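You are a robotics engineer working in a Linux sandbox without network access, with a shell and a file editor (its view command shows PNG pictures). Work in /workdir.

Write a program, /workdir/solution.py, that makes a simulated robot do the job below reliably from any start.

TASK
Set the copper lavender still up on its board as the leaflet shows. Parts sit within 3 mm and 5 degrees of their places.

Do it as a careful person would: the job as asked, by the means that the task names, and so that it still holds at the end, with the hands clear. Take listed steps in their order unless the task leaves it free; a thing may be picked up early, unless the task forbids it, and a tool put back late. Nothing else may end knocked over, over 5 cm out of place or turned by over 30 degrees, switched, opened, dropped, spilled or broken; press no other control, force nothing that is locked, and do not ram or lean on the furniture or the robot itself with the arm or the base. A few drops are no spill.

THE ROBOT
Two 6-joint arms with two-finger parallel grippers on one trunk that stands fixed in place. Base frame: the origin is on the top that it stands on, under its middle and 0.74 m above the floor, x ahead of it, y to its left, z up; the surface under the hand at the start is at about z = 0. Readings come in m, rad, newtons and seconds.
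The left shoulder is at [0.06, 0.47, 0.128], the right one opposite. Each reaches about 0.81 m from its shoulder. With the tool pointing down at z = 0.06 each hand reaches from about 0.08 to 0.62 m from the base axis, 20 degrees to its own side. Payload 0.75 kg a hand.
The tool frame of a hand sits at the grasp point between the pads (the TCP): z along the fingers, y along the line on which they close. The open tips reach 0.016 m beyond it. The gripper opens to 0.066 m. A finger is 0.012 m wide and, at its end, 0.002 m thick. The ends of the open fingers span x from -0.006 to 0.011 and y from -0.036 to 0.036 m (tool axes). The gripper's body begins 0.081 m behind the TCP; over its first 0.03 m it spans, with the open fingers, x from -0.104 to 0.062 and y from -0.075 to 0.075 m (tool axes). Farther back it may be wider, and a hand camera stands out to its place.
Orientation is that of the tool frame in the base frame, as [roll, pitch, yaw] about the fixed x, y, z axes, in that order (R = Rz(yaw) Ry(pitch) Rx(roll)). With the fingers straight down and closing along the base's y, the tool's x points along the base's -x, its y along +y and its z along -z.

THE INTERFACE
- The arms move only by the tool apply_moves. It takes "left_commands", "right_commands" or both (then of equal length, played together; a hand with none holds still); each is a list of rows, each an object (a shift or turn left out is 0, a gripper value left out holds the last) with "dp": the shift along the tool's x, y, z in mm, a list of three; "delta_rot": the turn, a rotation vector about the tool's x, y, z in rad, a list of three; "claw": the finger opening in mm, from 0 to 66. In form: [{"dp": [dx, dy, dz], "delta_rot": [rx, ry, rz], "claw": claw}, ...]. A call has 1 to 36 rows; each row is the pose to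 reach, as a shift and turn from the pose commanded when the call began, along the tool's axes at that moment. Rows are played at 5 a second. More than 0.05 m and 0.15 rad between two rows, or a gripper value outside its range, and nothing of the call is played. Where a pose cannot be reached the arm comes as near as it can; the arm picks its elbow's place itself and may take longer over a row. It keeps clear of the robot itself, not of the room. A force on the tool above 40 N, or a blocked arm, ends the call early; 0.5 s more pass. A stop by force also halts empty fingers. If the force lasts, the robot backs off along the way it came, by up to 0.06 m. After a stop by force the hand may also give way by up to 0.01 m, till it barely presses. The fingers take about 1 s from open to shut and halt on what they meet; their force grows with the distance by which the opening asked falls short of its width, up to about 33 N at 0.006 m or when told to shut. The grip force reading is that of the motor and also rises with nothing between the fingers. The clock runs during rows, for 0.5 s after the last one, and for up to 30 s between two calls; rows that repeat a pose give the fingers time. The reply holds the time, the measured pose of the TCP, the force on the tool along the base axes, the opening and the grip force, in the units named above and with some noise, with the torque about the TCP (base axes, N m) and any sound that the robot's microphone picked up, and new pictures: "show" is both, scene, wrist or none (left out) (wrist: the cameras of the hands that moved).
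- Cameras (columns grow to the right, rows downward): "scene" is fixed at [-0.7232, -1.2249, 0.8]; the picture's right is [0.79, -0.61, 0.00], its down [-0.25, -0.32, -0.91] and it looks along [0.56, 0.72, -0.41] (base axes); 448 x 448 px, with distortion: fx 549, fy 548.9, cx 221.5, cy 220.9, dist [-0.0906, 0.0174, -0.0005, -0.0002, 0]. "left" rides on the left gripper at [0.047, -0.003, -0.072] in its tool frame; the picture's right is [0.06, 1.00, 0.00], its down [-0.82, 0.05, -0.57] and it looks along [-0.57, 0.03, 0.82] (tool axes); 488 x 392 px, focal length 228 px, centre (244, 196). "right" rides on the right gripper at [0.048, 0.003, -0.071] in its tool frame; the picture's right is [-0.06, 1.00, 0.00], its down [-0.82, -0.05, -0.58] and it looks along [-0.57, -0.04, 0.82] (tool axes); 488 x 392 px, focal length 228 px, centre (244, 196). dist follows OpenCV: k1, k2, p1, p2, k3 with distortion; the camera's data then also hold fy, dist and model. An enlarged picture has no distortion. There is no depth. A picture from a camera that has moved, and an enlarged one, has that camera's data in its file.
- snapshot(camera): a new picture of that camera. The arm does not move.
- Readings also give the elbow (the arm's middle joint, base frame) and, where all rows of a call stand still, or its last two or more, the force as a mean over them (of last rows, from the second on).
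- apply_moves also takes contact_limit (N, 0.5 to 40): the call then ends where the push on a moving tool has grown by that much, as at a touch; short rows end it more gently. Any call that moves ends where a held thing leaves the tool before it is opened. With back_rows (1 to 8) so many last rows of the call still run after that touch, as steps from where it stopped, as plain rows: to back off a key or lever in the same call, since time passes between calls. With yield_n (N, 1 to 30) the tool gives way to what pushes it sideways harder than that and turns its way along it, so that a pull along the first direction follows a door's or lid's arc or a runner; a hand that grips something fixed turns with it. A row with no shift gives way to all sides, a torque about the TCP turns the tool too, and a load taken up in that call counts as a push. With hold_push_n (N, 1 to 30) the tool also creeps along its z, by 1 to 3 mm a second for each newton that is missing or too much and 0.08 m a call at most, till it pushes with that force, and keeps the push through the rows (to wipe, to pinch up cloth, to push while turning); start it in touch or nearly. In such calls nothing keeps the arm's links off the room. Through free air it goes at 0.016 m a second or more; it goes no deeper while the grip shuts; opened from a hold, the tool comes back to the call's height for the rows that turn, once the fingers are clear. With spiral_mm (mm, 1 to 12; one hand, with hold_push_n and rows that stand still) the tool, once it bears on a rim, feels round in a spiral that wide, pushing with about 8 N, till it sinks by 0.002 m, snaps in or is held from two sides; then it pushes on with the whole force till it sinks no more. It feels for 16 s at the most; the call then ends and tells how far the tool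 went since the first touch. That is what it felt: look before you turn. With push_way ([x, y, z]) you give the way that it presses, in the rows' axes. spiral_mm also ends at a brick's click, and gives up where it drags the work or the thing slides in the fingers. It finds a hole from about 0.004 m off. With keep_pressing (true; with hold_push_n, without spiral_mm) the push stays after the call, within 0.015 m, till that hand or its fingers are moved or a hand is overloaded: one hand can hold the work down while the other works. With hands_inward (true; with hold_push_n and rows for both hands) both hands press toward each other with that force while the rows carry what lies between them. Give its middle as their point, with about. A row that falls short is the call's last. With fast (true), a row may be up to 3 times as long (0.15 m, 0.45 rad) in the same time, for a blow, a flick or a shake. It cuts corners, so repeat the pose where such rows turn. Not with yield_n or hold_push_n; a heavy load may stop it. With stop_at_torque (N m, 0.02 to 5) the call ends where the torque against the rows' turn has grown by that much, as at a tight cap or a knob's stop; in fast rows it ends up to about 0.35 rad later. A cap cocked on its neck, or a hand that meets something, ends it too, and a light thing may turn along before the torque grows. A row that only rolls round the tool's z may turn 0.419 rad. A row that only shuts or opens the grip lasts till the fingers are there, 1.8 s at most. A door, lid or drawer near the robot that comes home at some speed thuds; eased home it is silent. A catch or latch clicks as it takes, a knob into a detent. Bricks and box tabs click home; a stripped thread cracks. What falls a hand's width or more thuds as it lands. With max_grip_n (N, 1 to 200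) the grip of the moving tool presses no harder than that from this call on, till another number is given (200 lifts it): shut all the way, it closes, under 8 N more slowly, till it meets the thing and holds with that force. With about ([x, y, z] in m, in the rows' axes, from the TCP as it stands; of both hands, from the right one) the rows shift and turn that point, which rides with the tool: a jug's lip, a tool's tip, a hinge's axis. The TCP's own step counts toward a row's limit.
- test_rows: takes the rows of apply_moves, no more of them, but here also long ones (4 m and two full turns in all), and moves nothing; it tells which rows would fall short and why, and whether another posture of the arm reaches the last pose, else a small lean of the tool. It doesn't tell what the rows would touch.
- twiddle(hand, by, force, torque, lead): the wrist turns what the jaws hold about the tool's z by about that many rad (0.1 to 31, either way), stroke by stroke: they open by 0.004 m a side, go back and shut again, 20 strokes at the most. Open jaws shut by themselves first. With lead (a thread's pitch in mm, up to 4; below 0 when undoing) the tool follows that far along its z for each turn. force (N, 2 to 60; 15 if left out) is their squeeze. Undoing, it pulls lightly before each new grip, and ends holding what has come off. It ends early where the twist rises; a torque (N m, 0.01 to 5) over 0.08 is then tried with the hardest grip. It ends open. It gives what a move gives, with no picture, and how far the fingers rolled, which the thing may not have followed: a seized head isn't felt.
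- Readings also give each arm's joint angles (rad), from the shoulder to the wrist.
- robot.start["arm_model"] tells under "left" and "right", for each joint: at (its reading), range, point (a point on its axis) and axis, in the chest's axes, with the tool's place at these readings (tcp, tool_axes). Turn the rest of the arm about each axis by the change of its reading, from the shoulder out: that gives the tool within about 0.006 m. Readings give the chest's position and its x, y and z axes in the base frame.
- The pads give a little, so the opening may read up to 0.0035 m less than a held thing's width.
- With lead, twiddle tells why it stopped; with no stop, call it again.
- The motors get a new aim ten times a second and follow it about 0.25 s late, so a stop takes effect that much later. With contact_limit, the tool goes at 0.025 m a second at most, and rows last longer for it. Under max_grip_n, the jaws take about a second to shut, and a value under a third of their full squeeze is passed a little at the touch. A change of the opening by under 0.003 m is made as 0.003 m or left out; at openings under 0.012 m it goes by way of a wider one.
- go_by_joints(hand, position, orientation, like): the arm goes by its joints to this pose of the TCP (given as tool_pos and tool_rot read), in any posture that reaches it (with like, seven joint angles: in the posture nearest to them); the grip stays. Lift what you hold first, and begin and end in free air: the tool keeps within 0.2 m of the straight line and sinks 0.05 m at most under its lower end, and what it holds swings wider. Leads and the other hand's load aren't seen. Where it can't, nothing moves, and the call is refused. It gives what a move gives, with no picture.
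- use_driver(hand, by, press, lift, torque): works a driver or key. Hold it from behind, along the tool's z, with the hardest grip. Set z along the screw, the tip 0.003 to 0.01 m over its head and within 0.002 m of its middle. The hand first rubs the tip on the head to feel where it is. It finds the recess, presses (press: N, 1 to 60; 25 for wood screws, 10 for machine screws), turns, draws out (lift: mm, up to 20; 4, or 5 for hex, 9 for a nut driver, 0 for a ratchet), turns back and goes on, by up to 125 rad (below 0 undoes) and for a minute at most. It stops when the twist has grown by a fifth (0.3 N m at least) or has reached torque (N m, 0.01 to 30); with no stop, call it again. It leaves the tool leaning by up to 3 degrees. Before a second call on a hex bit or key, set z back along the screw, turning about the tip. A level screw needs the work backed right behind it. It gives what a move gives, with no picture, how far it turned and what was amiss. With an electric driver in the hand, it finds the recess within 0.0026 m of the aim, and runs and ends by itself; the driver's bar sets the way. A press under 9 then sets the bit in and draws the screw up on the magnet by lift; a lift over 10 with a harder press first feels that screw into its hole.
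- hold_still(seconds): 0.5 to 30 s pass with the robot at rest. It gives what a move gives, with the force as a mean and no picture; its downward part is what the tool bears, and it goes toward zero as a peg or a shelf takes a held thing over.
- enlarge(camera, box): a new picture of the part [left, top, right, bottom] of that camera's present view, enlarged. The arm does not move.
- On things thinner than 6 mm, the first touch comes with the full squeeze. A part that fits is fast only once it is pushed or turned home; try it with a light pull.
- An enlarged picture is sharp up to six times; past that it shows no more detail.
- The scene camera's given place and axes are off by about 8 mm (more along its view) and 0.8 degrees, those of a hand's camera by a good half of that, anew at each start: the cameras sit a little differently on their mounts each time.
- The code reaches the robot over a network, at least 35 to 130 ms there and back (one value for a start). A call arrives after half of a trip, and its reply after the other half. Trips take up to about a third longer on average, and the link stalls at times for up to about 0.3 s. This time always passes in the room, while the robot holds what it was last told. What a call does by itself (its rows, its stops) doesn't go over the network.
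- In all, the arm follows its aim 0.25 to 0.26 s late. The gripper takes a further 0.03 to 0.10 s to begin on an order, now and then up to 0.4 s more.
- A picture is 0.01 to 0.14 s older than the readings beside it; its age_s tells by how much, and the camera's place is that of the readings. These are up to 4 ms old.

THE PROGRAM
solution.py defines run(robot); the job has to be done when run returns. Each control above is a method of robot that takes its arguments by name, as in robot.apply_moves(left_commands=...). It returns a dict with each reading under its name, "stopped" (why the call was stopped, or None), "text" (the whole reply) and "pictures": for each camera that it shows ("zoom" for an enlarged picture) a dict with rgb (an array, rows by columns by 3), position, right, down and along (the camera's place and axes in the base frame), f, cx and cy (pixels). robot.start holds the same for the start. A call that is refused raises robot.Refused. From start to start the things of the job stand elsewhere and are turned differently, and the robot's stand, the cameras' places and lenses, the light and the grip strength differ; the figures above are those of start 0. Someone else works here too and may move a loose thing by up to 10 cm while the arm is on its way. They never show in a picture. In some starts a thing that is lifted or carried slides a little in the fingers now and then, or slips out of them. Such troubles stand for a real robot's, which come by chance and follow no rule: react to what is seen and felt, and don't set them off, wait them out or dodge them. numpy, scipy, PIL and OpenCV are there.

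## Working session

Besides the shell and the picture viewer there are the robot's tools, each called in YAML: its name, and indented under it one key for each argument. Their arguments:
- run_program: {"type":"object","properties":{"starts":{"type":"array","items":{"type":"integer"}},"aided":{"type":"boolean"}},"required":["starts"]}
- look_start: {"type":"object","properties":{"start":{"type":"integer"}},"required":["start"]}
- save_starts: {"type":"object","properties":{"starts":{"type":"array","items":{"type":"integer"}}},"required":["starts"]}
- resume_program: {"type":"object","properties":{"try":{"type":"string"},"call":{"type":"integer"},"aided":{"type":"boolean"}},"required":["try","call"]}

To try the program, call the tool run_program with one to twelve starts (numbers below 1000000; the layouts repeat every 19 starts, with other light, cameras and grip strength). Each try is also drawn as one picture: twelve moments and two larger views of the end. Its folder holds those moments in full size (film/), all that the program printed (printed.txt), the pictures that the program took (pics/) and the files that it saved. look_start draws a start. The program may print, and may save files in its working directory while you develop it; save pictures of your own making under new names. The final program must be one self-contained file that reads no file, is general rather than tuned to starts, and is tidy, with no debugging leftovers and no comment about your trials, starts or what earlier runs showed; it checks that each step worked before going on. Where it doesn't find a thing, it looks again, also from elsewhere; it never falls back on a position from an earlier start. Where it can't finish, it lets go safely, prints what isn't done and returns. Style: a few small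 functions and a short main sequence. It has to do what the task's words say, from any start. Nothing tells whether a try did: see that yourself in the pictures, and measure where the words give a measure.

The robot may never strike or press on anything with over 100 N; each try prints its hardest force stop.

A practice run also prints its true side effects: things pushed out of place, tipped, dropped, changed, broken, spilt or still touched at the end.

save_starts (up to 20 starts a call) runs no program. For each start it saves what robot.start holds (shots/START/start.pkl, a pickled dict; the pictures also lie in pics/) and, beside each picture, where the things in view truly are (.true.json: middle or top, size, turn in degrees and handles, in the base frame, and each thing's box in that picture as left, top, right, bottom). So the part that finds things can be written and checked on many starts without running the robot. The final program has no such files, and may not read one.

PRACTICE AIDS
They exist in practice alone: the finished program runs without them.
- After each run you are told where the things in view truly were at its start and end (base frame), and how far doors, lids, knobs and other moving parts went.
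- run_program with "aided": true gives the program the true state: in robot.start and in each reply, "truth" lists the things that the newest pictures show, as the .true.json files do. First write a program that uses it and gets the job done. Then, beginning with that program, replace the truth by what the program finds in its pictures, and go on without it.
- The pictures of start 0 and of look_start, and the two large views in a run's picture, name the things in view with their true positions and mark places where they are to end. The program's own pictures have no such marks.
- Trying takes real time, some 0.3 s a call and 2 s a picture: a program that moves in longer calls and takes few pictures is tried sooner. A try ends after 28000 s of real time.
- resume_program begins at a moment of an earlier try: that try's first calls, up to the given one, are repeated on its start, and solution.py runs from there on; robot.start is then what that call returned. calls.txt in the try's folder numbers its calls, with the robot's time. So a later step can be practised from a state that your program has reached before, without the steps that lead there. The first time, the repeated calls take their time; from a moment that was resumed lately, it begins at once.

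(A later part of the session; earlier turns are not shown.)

```bash
cd /workdir && ls && ls src dev && wc -l src/*.py && cat dev/mk.sh && cat src/a_geo.py src/b_shapes.py
```

```text
dev
pics
runs
shots
solution.py
src
start0
view
dev:
a1.py
a2.py
a3.py
a4.py
b1.py
b2.py
b3.py
b4.py
ba.py
ba2.pkl
ba2.py
base.py
cams0.pkl
cov.py
cov2.py
ds.py
f1.py
f2.py
k1.py
k2.py
kin.py
log.py
m2.py
mk.sh
mont.py
mounts.pkl
mt.py
mz.py
ov.py
p1.py
p2.py
p3.py
p4.py
p5.py
p6.py
p7.py
par1.pkl
pipe1.py
q1.py
q2.py
q3.py
rec.py
rm.py
rp.py
seq.py
shapes.py
sol.py
src_018
t1.py
t2.py
t3.py
t4.py
t5.py
t6.py
t7.py
t8.py
t9.py
u1.py
u2.py
vis.py
w19.pkl
w20.pkl
w21.pkl
w22.pkl
w23.pkl
w24.pkl
w25.pkl
w27.pkl
w30.pkl
w32.pkl

src:
a_geo.py
b_shapes.py
c_arm.py
d_see.py
e_plan.py
f_find.py
g_grasp.py
h_hand.py
  163 src/a_geo.py
   56 src/b_shapes.py
  171 src/c_arm.py
  225 src/d_see.py
  149 src/e_plan.py
  266 src/f_find.py
  102 src/g_grasp.py
  243 src/h_hand.py
 1375 total
#!/bin/bash
# builds dev/sol.py (clean) and solution.py (clean + optional dev tails)
cd /workdir; cat src/[a-z]_*.py > dev/sol.py; cat dev/sol.py "$@" > solution.py
"""Sets the copper lavender still up on its board. Lengths are in mm, angles in rad.

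Every part has a shape model that is fitted to the edges in the hand cameras' pictures. One
Kalman filter holds the poses of all things together with the errors of both arms and cameras.
While one hand sets a part down, the other hand's camera watches from the side.
"""
import collections
import contextlib
import functools
import itertools

import cv2
import numpy as np
from numpy.linalg import inv, norm
from scipy.linalg import block_diag
from scipy.spatial.transform import Rotation

RANDOM = np.random.default_rng(0)
DOWN = np.diag([-1., 1, -1, 1])


class Trouble(Exception):
    """A step did not work."""


# ------------------------------------------------------------------------------------ geometry

def frame(x=0., y=0., z=0., yaw=0., tilt=0., lean=0.):
    pose = np.eye(4)
    pose[:3, :3] = Rotation.from_euler('ZYX', [yaw, -tilt, lean]).as_matrix()
    pose[:3, 3] = x, y, z
    return pose


def raised(pose, height):
    return frame(z=height) @ pose


def backed(tool, distance):
    return tool @ frame(z=-distance)


def rigid(place, axes):
    return np.vstack([np.c_[axes, place], [0, 0, 0, 1]])


def step(twist):
    return rigid(twist[:3], Rotation.from_rotvec(twist[3:]).as_matrix())


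def between(a, b):
    """The shift and turn that lead from pose a to pose b, in the axes of a."""
    change = inv(a) @ b
    return np.r_[change[:3, 3], Rotation.from_matrix(change[:3, :3]).as_rotvec()]


def twists(pose):
    """Columns: the motions that unit shifts along and turns about the pose's own axes make."""
    axes = pose[:3, :3]
    return np.block([[axes, np.cross(pose[:3, 3], axes.T).T], [np.zeros((3, 3)), axes]])


def carry(pose, points):
    return points @ np.swapaxes(pose[..., :3, :3], -1, -2) + pose[..., None, :3, 3]


def unit(vectors):
    return vectors / (norm(vectors, axis=-1, keepdims=True) + 1e-12)


def heading(pose):
    return np.arctan2(pose[1, 0], pose[0, 0])


def wrap(angle):
    return (angle + np.pi) % (2 * np.pi) - np.pi


def chop(corners, spacing):
    """Evenly spaced points along a polyline, and its direction at each."""
    legs = np.diff(corners, axis=0)
    run = np.r_[0, np.cumsum(norm(legs, axis=1))]
    at = np.arange(min(spacing, run[-1]) / 2, run[-1], spacing)
    leg = np.searchsorted(run, at) - 1
    way = unit(legs)[leg]
    return corners[leg] + way * (at - run[leg])[:, None], way


def circle(radius, z, count):
    angle = np.arange(count) * 2 * np.pi / count
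    return np.c_[radius * np.cos(angle), radius * np.sin(angle), np.full(count, z)]


# -------------------------------------------------------------------------------------- shapes
# contour() gives rows of: a point of an edge seen from the eye, its direction, its weight.

class Lathe:
    """A turned solid: (radius, height, how well a crease shows there), up the outside first."""

    def __init__(self, outline, x=0, y=0):
        self.outline, self.at = np.array(outline, float), np.array([x, y, 0.])
        corners = self.outline[:, :2]
        self.radius, self.low, self.high = corners[:, 0].max(), *np.sort(corners[:, 1])[[0, -1]]
        solid = np.zeros((int(8 * (self.high - self.low)) + 16, int(8 * self.radius) + 16), np.uint8)
        cv2.fillPoly(solid, [np.int32((corners - [0, self.low - 1]) * 128)], 1, shift=4)
        self.solid = cv2.erode(solid, np.ones((5, 5))) > 0

    def contour(self, eye, spacing):
        eye = eye - self.at
        far, bearing = np.hypot(*eye[:2]) + 1e-6, np.arctan2(eye[1], eye[0])
        corners = self.outline[:, :2]
        legs = np.roll(corners, -1, 0) - corners
        slope, level = legs[:, 1] * far, legs[:, 0] * (corners[:, 1] - eye[2]) - legs[:, 1] * corners[:, 0]
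        rows = [np.zeros((0, 7))]
        for i, (radius, z, crease) in enumerate(self.outline):
            if radius > 0 and crease >= 0:
                points = circle(radius, z, max(10, int(2 * np.pi * radius / spacing)))
                side = np.cos(np.arctan2(points[:, 1], points[:, 0]) - bearing)
                before, after = (slope[k] * side + level[k] > 0 for k in (i - 1, i))
                convex = legs[i - 1, 0] * legs[i, 1] > legs[i - 1, 1] * legs[i, 0]
                weight = np.where(before != after, convex, crease * before)
                rows.append(np.c_[points, np.cross([0, 0, 1], points), weight][weight > 0])
            if slope[i] > abs(level[i]) and norm(legs[i]) > spacing / 2:
                for angle in bearing + np.arccos(-level[i] / slope[i]) * np.array([-1, 1]):
                    spin = np.array([[np.cos(angle), np.sin(angle), 0], [0, 0, 1]])
                    points, way = chop(np.array([corners[i], corners[i] + legs[i]]) @ spin, spacing)
                    rows.append(np.c_[points, way, np.ones(len(way))])
        return np.vstack(rows) + np.r_[self.at, 0, 0, 0, 0]

    def hides(self, points, eye):
        points, way = points - self.at, unit(eye - points)
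        size = np.hypot(self.radius, (self.high - self.low) / 2)
        to_middle = [0, 0, (self.low + self.high) / 2] - points
        along = (to_middle * way).sum(1)
        near = (norm(np.cross(to_middle, way), axis=1) < size) & (along > -size)
        runs = np.maximum(along[near, None] + np.arange(-size, size, 1.), 0)
        ray = points[near, None] + runs[..., None] * way[near, None]
        rows = np.clip((ray[..., 2] - self.low + 1) * 8 + .5, 0, self.solid.shape[0] - 1)
        columns = np.minimum(np.hypot(ray[..., 0], ray[..., 1]) * 8 + .5, self.solid.shape[1] - 1)
        near[near] = self.solid[rows.astype(int), columns.astype(int)].any(1)
        return near


class Tube:
    """A round tube along a polyline; with no radius, a sharp edge."""

    def __init__(self, corners, radius=0, weight=1):
        self.corners, self.radius, self.weight = np.array(corners, float), radius, weight

    def contour(self, eye, spacing):
        points, way = chop(self.corners, spacing)
        sight = unit(points - eye)
        across = np.cross(way, sight)
        sides = (-self.radius, self.radius) if self.radius else (0,)
        rows = [np.c_[points + side * unit(across), way, np.full(len(way), self.weight)] for side in sides]
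        return np.vstack([side[norm(across, axis=1) > .25] for side in rows])

    def hides(self, points, eye):
        if not self.radius:
            return np.zeros(len(points), bool)
        to_axis, way = chop(self.corners, 3)[0] - points[:, None], unit(eye - points)[:, None]
        along = (to_axis * way).sum(2)
        return ((along > 0) & ((to_axis ** 2).sum(2) - along ** 2 < (.85 * self.radius) ** 2)).any(1)


def rim(outer, bevel, inner, low, high):
    return [(outer, low, .3), (outer, high, 1), (bevel, high, 1), (inner, high - bevel + inner, 1), (inner, low, .3)]


def socket(high):
    return [(9, high - 16, 1), (9, high, 1), (7.45, high, 1), (5.35, high - 2.1, 1), (5.35, high - 12, -1), (0, high - 12, 0)]


def spigot(x, z):
    return Lathe([(0, z - 10, 0), (4.5, z - 10, 1), (4.5, z, 0), (8.9, z, .5), (8.9, z + 4.4, .5), (7.85, z + 5.5, -1),
                  (6, z + 5.5, .5), (0, z + 5.5, 0)], x)


def post(x, high):
    return Lathe([(0, 10, 0), (14, 10, .3), (14, high, .3), (0, high, 0)], x)


def finger(opening, side):
    """Corners of a finger in the tool's frame, those of its tip first."""
    pad = np.array([(7.9, 0, 17.3), (-2, 0, 17.3), (7.9, 1.6, 17.3), (16.7, 21, -26.7), (-25.7, 6.4, -46.7),
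                    (24, 8, -45), (24, 30, -45), (22, 8, -72), (22, 32, -72), (-28, 8, -72), (-28, 32, -72)])
    return (pad + [0, opening / 2, 0]) * [1, side, 1]


BOARD_TOP, STOVE_X, STAND_X, FLASK_X = 14, -95, 45, 117.1
PIPE_ENDS = np.array([(-70, 0, 89.5), (70, 0, 29.5)])
PIPE_LINE = [(-70, 0, 95), (-70, 0, 115.4), (-69.1, 0, 120), (-66.4, 0, 123.9), (-62.6, 0, 126.5), (-58.1, 0, 127.3),
             (-53.5, 0, 126.4), (57.3, 0, 80.1), (64, 0, 75.6), (68.4, 0, 68.9), (70, 0, 61), (70, 0, 35)]
SHAPES = dict(
    board=[*(Lathe([(0, 14, 0), (4, 14, 1), (4, 14.8, 0), (0, 14.8, 0)], x, y) for x in (-149, 149) for y in (-49, 49)),
           Lathe(rim(44.55, 41.75, 40.5, 14, 20), STOVE_X), Lathe(rim(26.05, 23.75, 22.7, 14, 18), STOVE_X),
           Lathe(rim(25.05, 22.8, 21.7, 14, 19), FLASK_X), Lathe(rim(41, 36.85, 35.6, 62, 73), STAND_X),
           Lathe([(0, 14, 0), (34, 14, .3), (34, 20, .3), (19, 20, -1), (19, 56, 0), (41, 56, .3), (41, 62, -1), (0, 62, 0)], STAND_X),
           Tube([(159.7 * x, 59.6 * y, 12.5) for x, y in ((-1, -1), (1, -1), (1, 1), (-1, 1), (-1, -1))], weight=.15)],
    burner=[Lathe([(0, 0, 0), (22, 0, 1), (22, 14.1, 0), (21.1, 16, 0), (8, 21.5, .5), (8, 25.5, 1), (3.6, 25.5, 1),
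                   (3.6, 31, 0), (0, 31, 0)])],
    ring=[Lathe([(40, 0, 1), (40, 48, 0), (37, 48, 0), (37, 0, 1)])],
    boiler=[Lathe([(0, 0, 0), (35.6, 0, 1), (35.6, 8.4, 0), (42.4, 8.4, 1), (44.3, 14, 0), (45.9, 20, 0), (46, 26, 0),
                   (44.7, 30, 0), (43.7, 33, 0), (41.8, 36, 0), (28.3, 48.6, 1), (28.3, 64, 1), (27, 64, 1),
                   (25.7, 62.7, 1), (25.7, 48.6, 0), (0, 48.6, -1)])],
    column=[Lathe([(24.2, 0, 1), (24.2, 7.9, 0), (28.5, 7.9, 1), (28.5, 26, .5), (29.2, 29, 0), (28.5, 32, .5),
                   (28.5, 50, 1), (26.8, 50, 1), (25.6, 48.8, 1), (25.6, 10.1, .5), (21.9, 10.1, .5), (21.9, 0, 1)])],
    sieve=[Lathe([(0, 0, 0), (24.2, 0, .5), (24.2, 15, .3), (23, 15, 1), (21, 17.5, -1), (5.9, 19, .5), (5.9, 33.5, 1),
                  (0, 33.5, 0)])],
    head=[Lathe([(0, 0, 0), (24.2, 0, 1), (24.2, 8, 0), (28.5, 8, 1), (30.4, 12, 0), (31.9, 16, 0), (32.5, 20, 0), (32, 24, 0),
                 (30.3, 28, 0), (28.1, 31, 0), (24, 34, 0), (16, 38, 0), (11.5, 41, 0), *socket(62)])],
    flask=[Lathe([(0, 0, 0), (21, 0, 1), (21, 19.7, 0), (10.6, 30.8, .5), (10.6, 39, .7), (9.3, 39, .3), (9.3, 30, -1), (0, 30, 0)])],
    cooler=[Lathe([(0, .65, 0), (34.8, .65, 1), (34.8, 64.7, .5), (36.15, 65.3, 0), (35.65, 66, 0), (34.65, 66.4, 0),
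                   (31.7, 66.45, 1), (31.7, 40, -1), (0, 40, 0)]), Lathe([(0, 76, 0), *socket(92)]),
            Tube([(35, 0, 8.9), (68, 0, 8.9), (71.4, 0, 6.9), (72.4, 0, 1)], 3.9)],
    pipe=[Tube(PIPE_LINE, 6.05), *(spigot(x, z) for x, _, z in PIPE_ENDS)],
    holder=[post(x, z) for x, _, z in PIPE_ENDS],
    leaflet=[], fingers=[])
MIDDLES = dict(board=0, burner=12, ring=24, boiler=30, column=25, sieve=12, head=25, flask=17, cooler=36, pipe=85)
```

```bash
cd /workdir && cat src/c_arm.py src/d_see.py
```

```text
# ---------------------------------------------------------------------------------------- arms

UPPER_ARM, FOREARM, HAND = (59.55, 0, 300), 300, 199.8
LINKS = [frame(), frame(), frame(*UPPER_ARM), frame(z=FOREARM), frame(), frame()]
JOINT_AXES = [5, 4, 4, 5, 4, 5]
JOINT_LOW, JOINT_HIGH = np.array([-2.9, -1.2, .6, -1.5, .3, -2.8]), np.array([2.9, 1.14, 2.9, 1.5, 2.12, 2.8])
LEAD = np.array([.2, 1, 1, .2, 1, .2])
LENS = frame(47, 0, -72)
JOINTS, SAG, MOUNT, FOOT = slice(6), slice(6, 9), slice(9, 15), slice(15, 21)
ARM_SIGMAS = [.02, .008, .01, .045, .035, .04, .003, .004, .004, 4.5, 4.5, 4.5, .006, .006, .006, 3, 3, 2, .004, .004, 0]
PAD_X, TIP_Z = 3, 17
HAND_BALLS = np.array([*((0, y, -100, 20) for y in range(-66, 67, 22)), (-84, -12, -122, 35), (-84, 12, -122, 35),
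                       (-45, 0, -122, 20), (50, 0, -84, 14), (0, 0, -130, 32), (0, 0, -165, 35), (0, 0, -HAND, 42)])


def pack(vectors):
    """Tool poses for rows of x, y, z, yaw, tilt, lean."""
    poses = np.tile(np.eye(4), (len(vectors), 1, 1))
    poses[:, :3, :3] = Rotation.from_euler('ZYX', vectors[:, 3:] * [1, -1, 1]).as_matrix()
    poses[:, :3, 3] = vectors[:, :3]
    return poses @ DOWN


def gravity(q):
    """How hard the arm's own weight bends shoulder, elbow and wrist, as three columns."""
    moments = np.array([1.2, .9, .25]) * np.sin(np.cumsum(q[[1, 2, 4]]) + [.2, 0, 0])
    return np.eye(6)[:, [1, 2, 4]] * np.cumsum(moments[::-1])[::-1]


class Arm:
    """One arm: its readings, the errors in them, and moves that allow for its friction."""

    def __init__(self, robot, side, slot):
        self.robot, self.side, self.slot = robot, side, slot
        self.sign = 1 if side == 'left' else -1
        self.shoulder = np.array([60, 470. * self.sign, 128])
        self.errors = np.zeros(len(ARM_SIGMAS))
        self.friction = np.array([[-3, 2, 0, -2, -6, -4], [3, 36, 17, 2, 6, 4]]) / 1000
        self.read(robot.start)
        self.aim, self.last_seen, self.trim = self.reading, self.q, np.zeros(3)

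    def read(self, reply):
        self.reply = reply
        self.reading = rigid(np.array(reply[self.side + '_tool_pos']) * 1000,
                             Rotation.from_euler('xyz', reply[self.side + '_tool_rot']).as_matrix())
        self.q = self.solve(self.reading[None])[0]
        self.opening = reply[self.side + '_gripper_width'] * 1000

    def chain(self, q, foot=np.zeros(6)):
        """The frames of the shoulder, the six joints and the tool."""
        frames = [frame(*self.shoulder) @ step(foot)]
        for link, axis, angle in zip(LINKS, JOINT_AXES, q):
            frames.append(frames[-1] @ link @ step(np.eye(6)[axis] * angle))
        return frames + [frames[-1] @ frame(z=HAND)]

    def solve(self, poses):
        wrist = poses[:, :3, 3] - HAND * poses[:, :3, 2] - self.shoulder
        waist, out, far = np.arctan2(wrist[:, 1], wrist[:, 0]), norm(wrist[:, :2], axis=1), norm(wrist, axis=1)
        length, crook = norm(UPPER_ARM), np.arctan2(UPPER_ARM[0], UPPER_ARM[2])
        cosine = (length ** 2 + far ** 2 - FOREARM ** 2) / (2 * length * far)
        upper = np.arctan2(out, wrist[:, 2]) - np.arccos(np.clip(cosine, -1, 1))
        fore = np.arctan2(out - length * np.sin(upper), wrist[:, 2] - length * np.cos(upper))
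        rest = Rotation.from_euler('ZY', np.c_[waist, fore]).inv() * Rotation.from_matrix(poses[:, :3, :3])
        return np.c_[waist, upper - crook, fore - upper + crook, rest.as_euler('ZYZ')]

    def slack(self, poses):
        """How far each pose keeps the joints from the ends of their ranges."""
        q = self.solve(poses)
        return np.minimum(q - JOINT_LOW, JOINT_HIGH - q).min(1)

    def misreading(self, q):
        return self.errors[JOINTS] + gravity(q) @ self.errors[SAG]

    def tool(self, q=None):
        q = self.q if q is None else q
        return self.chain(q + self.misreading(q), self.errors[FOOT])[-1]

    def spread(self, q, size):
        """How the tool's pose depends on the filter's state."""
        foot, *frames = self.chain(q + self.misreading(q), self.errors[FOOT])
        joints = np.array([twists(pose)[:, axis] for pose, axis in zip(frames, JOINT_AXES)]).T
        result = np.zeros((6, size))
        result[:, self.slot] = np.c_[joints, joints @ gravity(q), np.zeros((6, 6)), twists(foot)]
        return result

    def unpack(self, pose):
        """x, y, z, yaw, tilt, lean of a tool pose, the yaw counted from the arm's own direction."""
        ahead = np.arctan2(*(pose[:3, 3] - self.shoulder)[1::-1])
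        yaw, pitch, lean = Rotation.from_matrix((pose @ DOWN)[:3, :3]).as_euler('ZYX')
        return np.r_[pose[:3, 3], ahead + wrap(yaw - ahead), -pitch, lean]

    def balls(self, poses, opening=None):
        """Balls (x, y, z, radius) that cover the hand, the forearm and, given an opening, the fingers."""
        local = HAND_BALLS
        for up in (3, 10, 19, 30, 44, 60) if opening is not None else ():
            local = np.vstack([local, [(PAD_X + x * (3.5 + up / 5), y * (opening / 2 + 1 + .27 * up), TIP_Z - up, 1.5 + up / 5)
                                       for x in (-1, 1) for y in (-1, 1)]])
        q = self.solve(poses)
        elbow = self.shoulder + Rotation.from_euler('ZY', q[:, :2]).apply(UPPER_ARM)
        wrist = poses[:, :3, 3] - HAND * poses[:, :3, 2]
        forearm = wrist[:, None] + (elbow - wrist)[:, None] * np.linspace(.15, 1, 7)[:, None]
        radii = np.tile(np.r_[local[:, 3], [38] * 7], (len(poses), 1))
        return np.dstack([np.hstack([carry(poses, local[:, :3]), forearm]), radii])

    def play(self, aims, claw=None):
        """Sends poses, as the robot reads them, in calls of at most 36 rows."""
        rows = []
        for aim in aims:
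            last = rows[-1] if rows else self.aim
            change = between(last, aim)
            count = int(max(norm(change[:3]) / 45, norm(change[3:]) / .135)) + 1
            rows += [last @ step(change * (k + 1) / count) for k in range(count)]
        for first in range(0, len(rows), 36):
            changes = [between(self.aim, row).tolist() for row in rows[first:first + 36]]
            grip = {} if claw is None else {'claw': float(claw)}
            commands = [{'dp': change[:3], 'delta_rot': change[3:], **grip} for change in changes]
            self.read(self.robot.apply_moves(**{self.side + '_commands': commands}))
            self.aim = self.reading if self.reply['stopped'] else rows[first:first + 36][-1]
            if self.reply['stopped']:
                raise Trouble(f'the {self.side} arm was stopped: {self.reply["stopped"]}')

    def steer(self, path, learn=False):
        """Follows joint readings. Each joint is led by the amount that friction holds it back."""
        aims, last, run = [], self.q, np.zeros(6)
        for q in path:
            change = (q - last) * (abs(q - last) > 2e-4)
            run = np.where(change * run < 0, change, run + change)
            lag = self.friction.mean(0) + LEAD * np.sign(run) * (self.friction[0] - self.friction[1]) / 2
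            aims += [self.chain(one - lag)[-1] for one in ([q] if aims else [last, q])]
            last = q
        self.play(aims + aims[-1:] * 2)
        if learn:
            self.friction += .5 * np.clip(lag + self.q - last - self.friction, -.012, .012) * np.array([run > .012, run < -.012])

    def readings_for(self, poses):
        foot = frame(*self.shoulder)
        angles = self.solve(foot @ inv(foot @ step(self.errors[FOOT])) @ poses)
        return [q - self.misreading(q - self.misreading(q)) for q in angles]

    def line(self, corners, spacing):
        """Tool poses on straight lines through the corners; a turn counts as 250 mm per rad."""
        scale = np.array([1, 1, 1, 250, 250, 250])
        vectors = [np.linspace(a, b, int(norm((b - a) * scale) / spacing) + 2)[1:] for a, b in zip(corners, corners[1:])]
        return pack(np.vstack(vectors))

    def glide(self, *poses, spacing=5):
        self.steer(self.readings_for(self.line([self.unpack(pose) for pose in (self.tool(), *poses)], spacing)))

    def reach(self, goal, point, within):
        """Comes straight down on a goal, again and again, till a point that rides on the tool is there."""
        for _ in range(6):
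            aim = frame(*self.trim) @ goal
            self.glide(raised(aim, 10), aim, spacing=3)
            error = (self.tool() @ point - goal @ point)[:3, 3]
            self.trim -= np.clip(error, -6, 6) * [.7, .7, .55]
            if norm(error * [1, 1, .35]) < within:
                break

    def push(self, shift):
        """Moves the aim on from where it is, so that friction goes on dragging as it did."""
        shares = np.r_[np.linspace(0, 1, int(norm(shift) / 2) + 2)[1:], 1, 1]
        self.play([frame(*share * np.array(shift)) @ self.aim for share in shares])

    def lag(self):
        """How far the tool stays above its aim; it grows when the tool presses on something."""
        return (self.reading - self.aim)[2, 3]

    def grip(self, opening):
        self.play([self.aim] * 4, claw=min(opening, 66))


# -------------------------------------------------------------------------------------- seeing

def camera_pose(picture):
    axes = Rotation.from_matrix(np.array([picture[key] for key in ('right', 'down', 'along')]).T)
    return rigid(np.array(picture['position']) * 1000, axes.as_matrix())


class View:
    """A picture from a hand's camera, with the robot's own parts masked out."""

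    def __init__(self, picture, arm, other):
        self.arm, self.q, self.rgb = arm, arm.q, picture['rgb']
        self.focal, self.centre = picture['f'], np.array([picture['cx'], picture['cy']]) - .5
        self.mount = inv(arm.reading @ LENS) @ camera_pose(picture)
        self.lab = cv2.GaussianBlur(cv2.cvtColor(np.float32(self.rgb) / 255, cv2.COLOR_RGB2Lab), (0, 0), .6)
        self.hands = [(hand, hand.q, hand.opening) for hand in (arm, other)]

    def lens(self, q=None):
        return self.arm.tool(self.q if q is None else q) @ LENS @ step(self.arm.errors[MOUNT])

    def camera(self, q=None):
        return self.lens(q) @ self.mount

    def pixels(self, local):
        return local[..., :2] / np.maximum(local[..., 2:], 5) * self.focal + self.centre

    def clear(self):
        """1 where nothing of the robot is in the way."""
        mask, inward = np.ones(self.rgb.shape[:2], np.uint8), inv(self.camera())
        for hand, q, opening in self.hands:
            tool = hand.tool(q)
            for side in (-1, 1):
                corners = carry(inward @ tool, finger(opening, side))
                if hand is self.arm or corners[:, 2].min() > 20:
                    hull = cv2.convexHull(np.int32(self.pixels(corners)))
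                    cv2.fillConvexPoly(mask, hull, 0)
                    cv2.polylines(mask, [hull], True, 0, 5 + int(2 * self.focal / max(corners[0, 2], 80)))
            for ball in hand.balls(tool[None])[0] if hand is not self.arm else ():
                centre = carry(inward, ball[None, :3])[0]
                if centre[2] > 1.5 * ball[3]:
                    size = ball[3] * self.focal * norm(centre) / centre[2] ** 2
                    cv2.circle(mask, np.int32(self.pixels(centre)).tolist(), int(size), 0, -1)
        return mask

    def edges(self, pixels, normals, reach):
        """The six strongest edges across each point, within its reach: offsets and strengths."""
        run = np.arange(-np.ceil(reach.max()) - 1, np.ceil(reach.max()) + 1.1, .5)
        profile = 0
        for aside in (-1.5, 0, 1.5):
            grid = np.float32((pixels + aside * normals[:, ::-1] * [1, -1])[:, None] + run[:, None] * normals[:, None])
            profile += cv2.remap(self.lab, grid, None, cv2.INTER_CUBIC, borderMode=cv2.BORDER_REPLICATE) / 3
        slope = norm(profile[:, 2:] - profile[:, :-2], axis=2)
        left, middle, right = slope[:, :-2], slope[:, 1:-1], slope[:, 2:]
        peak = (middle > left) & (middle >= right) & (abs(run[2:-2]) <= reach[:, None])
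        offsets = run[2:-2] + .25 * peak * (left - right) / np.minimum(left - 2 * middle + right, -1e-6)
        best = np.argsort(-middle * peak, axis=1)[:, :6]
        strength = np.take_along_axis(middle * peak, best, 1)
        return np.take_along_axis(offsets, best, 1), strength ** 2 / (strength ** 2 + 2.5 ** 2) * (1 + strength / 20) ** .5


class Thing:
    """A thing's shape and pose; while it is held, the pose is counted from the tool."""

    def __init__(self, name, pieces, slot):
        self.name, self.pieces, self.slot = name, pieces, slot
        self.pose, self.hand = None, None

    def place(self):
        return self.hand.tool() @ self.pose if self.hand else self.pose

    def middle(self):
        return carry(self.place(), np.array([[0, 0, MIDDLES[self.name]]]))[0]


def match(gains, offsets, strength, noise, start, reach, tries, scatter):
    """The state, in standard deviations, that lays the most contour points on edges."""
    basis = np.linalg.svd(gains, full_matrices=False)[2][:24]
    gains, states = gains @ basis.T, start @ basis.T + RANDOM.normal(size=(tries, len(basis))) * scatter * (np.arange(tries) > 0)[:, None]
    for shrink in .65 ** np.arange(10):
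        width = .8 ** 2 + (reach * shrink) ** 2
        pull = strength * np.exp(-(offsets - (states @ gains.T)[..., None]) ** 2 / (2 * width[:, None]))
        total = pull.sum(2) + 1e-9
        weight = total / (total + .25) / (noise * width / .8 ** 2)
        normal = np.eye(len(basis)) + (gains.T * weight[:, None]) @ gains
        states = np.linalg.solve(normal, ((weight * (pull * offsets).sum(2) / total) @ gains)[..., None])[..., 0]
    best = np.argmax(np.log1p(total / .25) @ (.8 ** 2 / noise) - (states ** 2).sum(1) / 2)
    return states[best] @ basis, weight[best], np.minimum(pull[best].max(1) / .5, 1)


class Belief:
    """A Kalman filter over the errors of the arms and the poses of the things."""

    def __init__(self, robot):
        self.arms = [Arm(robot, side, np.arange(21) + 21 * k) for k, side in enumerate(('left', 'right'))]
        self.things = {name: Thing(name, pieces, np.arange(6) + 42 + 6 * k) for k, (name, pieces) in enumerate(SHAPES.items())}
        self.size = 42 + 6 * len(SHAPES)
        self.doubt = np.zeros((self.size, self.size))
        self.first_views = {arm: View(robot.start['pictures'][arm.side], arm, self.other(arm)) for arm in self.arms}
        self.done = []
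        self.forget()

    def forget(self):
        self.doubt[:] = 0
        for thing in self.things.values():
            thing.pose = None
        for arm in self.arms:
            arm.errors = 0 * arm.errors
            self.loosen(arm, ARM_SIGMAS)

    def other(self, arm):
        return self.arms[arm is self.arms[0]]

    def loosen(self, item, sigmas, axes=None):
        root = np.diag(sigmas) if axes is None else twists(axes) @ np.diag(sigmas)
        self.doubt[np.ix_(item.slot[:len(root)], item.slot[:len(root)])] += root @ root.T

    def unsettle(self, thing, sigmas):
        """More doubt about a thing's pose, along and about the base's axes through its middle."""
        self.loosen(thing, sigmas, inv(thing.pose) @ frame(*thing.middle()))

    def put(self, thing, pose, sigmas=(), hand=None, base=None):
        """Gives a thing a new pose; on a base, it shares the doubt about the base's pose."""
        thing.pose, thing.hand = pose, hand
        link = np.eye(self.size)
        link[thing.slot] = 0
        if base:
            link[np.ix_(thing.slot, base.slot)] = twists(inv(pose) @ base.pose)
        self.doubt = link @ self.doubt @ link.T
        if len(sigmas):
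            self.unsettle(thing, sigmas)

    def shift(self, change):
        for arm in self.arms:
            arm.errors = arm.errors + change[arm.slot]
        for thing in self.things.values():
            if thing.pose is not None:
                thing.pose = thing.pose @ step(change[thing.slot])

    def look(self, arm, at=None, size=0):
        """A picture from the hand's camera, enlarged round a place if one is given."""
        if at is None:
            return View(arm.robot.snapshot(camera=arm.side)['pictures'][arm.side], arm, self.other(arm))
        wide = self.first_views[arm]
        local = carry(inv(wide.camera(arm.q)), at[None])[0]
        full = np.array(wide.rgb.shape[1::-1])
        half = full / 2 * np.clip(size * wide.focal / local[2] / full[1], 1 / 6, 1)
        middle = np.clip(wide.pixels(local), half, full - half)
        box = np.int32(np.round(np.r_[middle - half, middle + half])).tolist()
        return View(arm.robot.enlarge(camera=arm.side, box=box)['pictures']['zoom'], arm, self.other(arm))

    def visible(self, view, thing, clear):
        """The thing's contour points that the view can show, in the base frame."""
        camera, pose = view.camera(), thing.place()
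        eye = carry(inv(pose), camera[None, :3, 3])[0]
        rows = np.vstack([piece.contour(eye, 6 * norm(eye) / view.focal) for piece in thing.pieces])
        rows = np.c_[carry(pose, rows[:, :3]), rows[:, 3:6] @ pose[:3, :3].T, rows[:, 6]]
        pixels = np.float32(view.pixels(carry(inv(camera), rows[:, :3])))
        if clear is not None and len(rows):
            rows = rows[cv2.remap(clear, pixels[None], None, cv2.INTER_NEAREST)[0] > 0]
        for other in self.things.values():
            if other.pose is not None and clear is not None:
                inward = inv(other.place())
                for piece in other.pieces:
                    rows = rows[~piece.hides(carry(inward, rows[:, :3]), carry(inward, camera[None, :3, 3])[0])]
        return rows

    def gains(self, view, thing, points, normals):
        """How far the points move along their normals in the picture as the state changes."""
        camera = view.camera()
        local = carry(inv(camera), points)
        pull = np.c_[normals, -(normals * local[:, :2]).sum(1) / local[:, 2]] * view.focal / local[:, 2:] @ camera[:3, :3].T
        motion = -view.arm.spread(view.q, self.size)
        motion[:, view.arm.slot[MOUNT]] -= twists(view.lens())
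        motion[:, thing.slot] += twists(thing.place())
        if thing.hand:
            motion += thing.hand.spread(thing.hand.q, self.size)
        swelling = .003 * (pull * (points - points.mean(0))).sum(1)
        return np.c_[pull, np.cross(points, pull)] @ motion, swelling, view.focal / local[:, 2]

    def measure(self, view, thing, clear, root, blur):
        """The thing's contour in one view: gains, edges near it, noise and search widths."""
        rows = self.visible(view, thing, clear)
        if len(rows) < 8:
            return None
        inward = inv(view.camera())
        pixels = view.pixels(carry(inward, rows[:, :3]))
        normals = unit(view.pixels(carry(inward, rows[:, :3] + .01 * unit(rows[:, 3:6]))) - pixels)[:, ::-1] * [1, -1]
        gains, swelling, scale = self.gains(view, thing, rows[:, :3], normals)
        reach = np.minimum(norm(gains @ root, axis=1) * blur, 20) + .5
        noise = (.4 ** 2 + (.12 * scale) ** 2) * max(1, len(rows) / 40) / rows[:, 6]
        return gains @ root, swelling, *view.edges(pixels, normals, 2.5 * reach + 2), noise, reach, rows[:, 6]

    def root(self):
        scale = np.sqrt(np.diag(self.doubt)) + 1e-12
        values, vectors = np.linalg.eigh(self.doubt / scale / scale[:, None])
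        return scale[:, None] * vectors[:, values > 1e-9] * np.sqrt(values[values > 1e-9])

    def fit(self, views, things, needed=.5, masked=True, tries=32):
        """Fits things to the views. Gives the share of contour found; keeps the result if that is enough."""
        for arm, q in [(view.arm, view.q) for view in views] + [(thing.hand, thing.hand.q) for thing in things if thing.hand]:
            self.loosen(arm, [min(.003 * norm(q - arm.last_seen), .0012)] * 6)
            arm.last_seen = q
        root = self.root()
        masks = [cv2.erode(view.clear, np.ones((5, 5)), borderValue=0) if masked else None for view in views]
        state, share = np.zeros(root.shape[1]), 0
        for blur, tries in ((1, tries), (.25, 8), (.04, 1)):
            found = [self.measure(view, thing, mask, root, blur) for view, mask in zip(views, masks) for thing in things]
            found = [one for one in found if one]
            if not found:
                share = 0
                break
            gains, _, offsets, strength, noise, reach, worth = (np.concatenate(column) for column in zip(*found))
            offsets = offsets + (gains @ state)[:, None]
            gains = np.c_[gains, block_diag(*(one[1][:, None] for one in found))]
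            new, weight, hits = match(gains, offsets, strength, noise, np.r_[state, [0] * len(found)], reach / 2, tries, blur)
            self.shift(root @ (new[:len(state)] - state))
            state, share = new[:len(state)], np.average(hits, weights=worth)
        if share < needed:
            self.shift(-root @ state)
        else:
            self.doubt = root @ inv(np.eye(gains.shape[1]) + gains.T * weight @ gains)[:len(state), :len(state)] @ root.T
        return share
```

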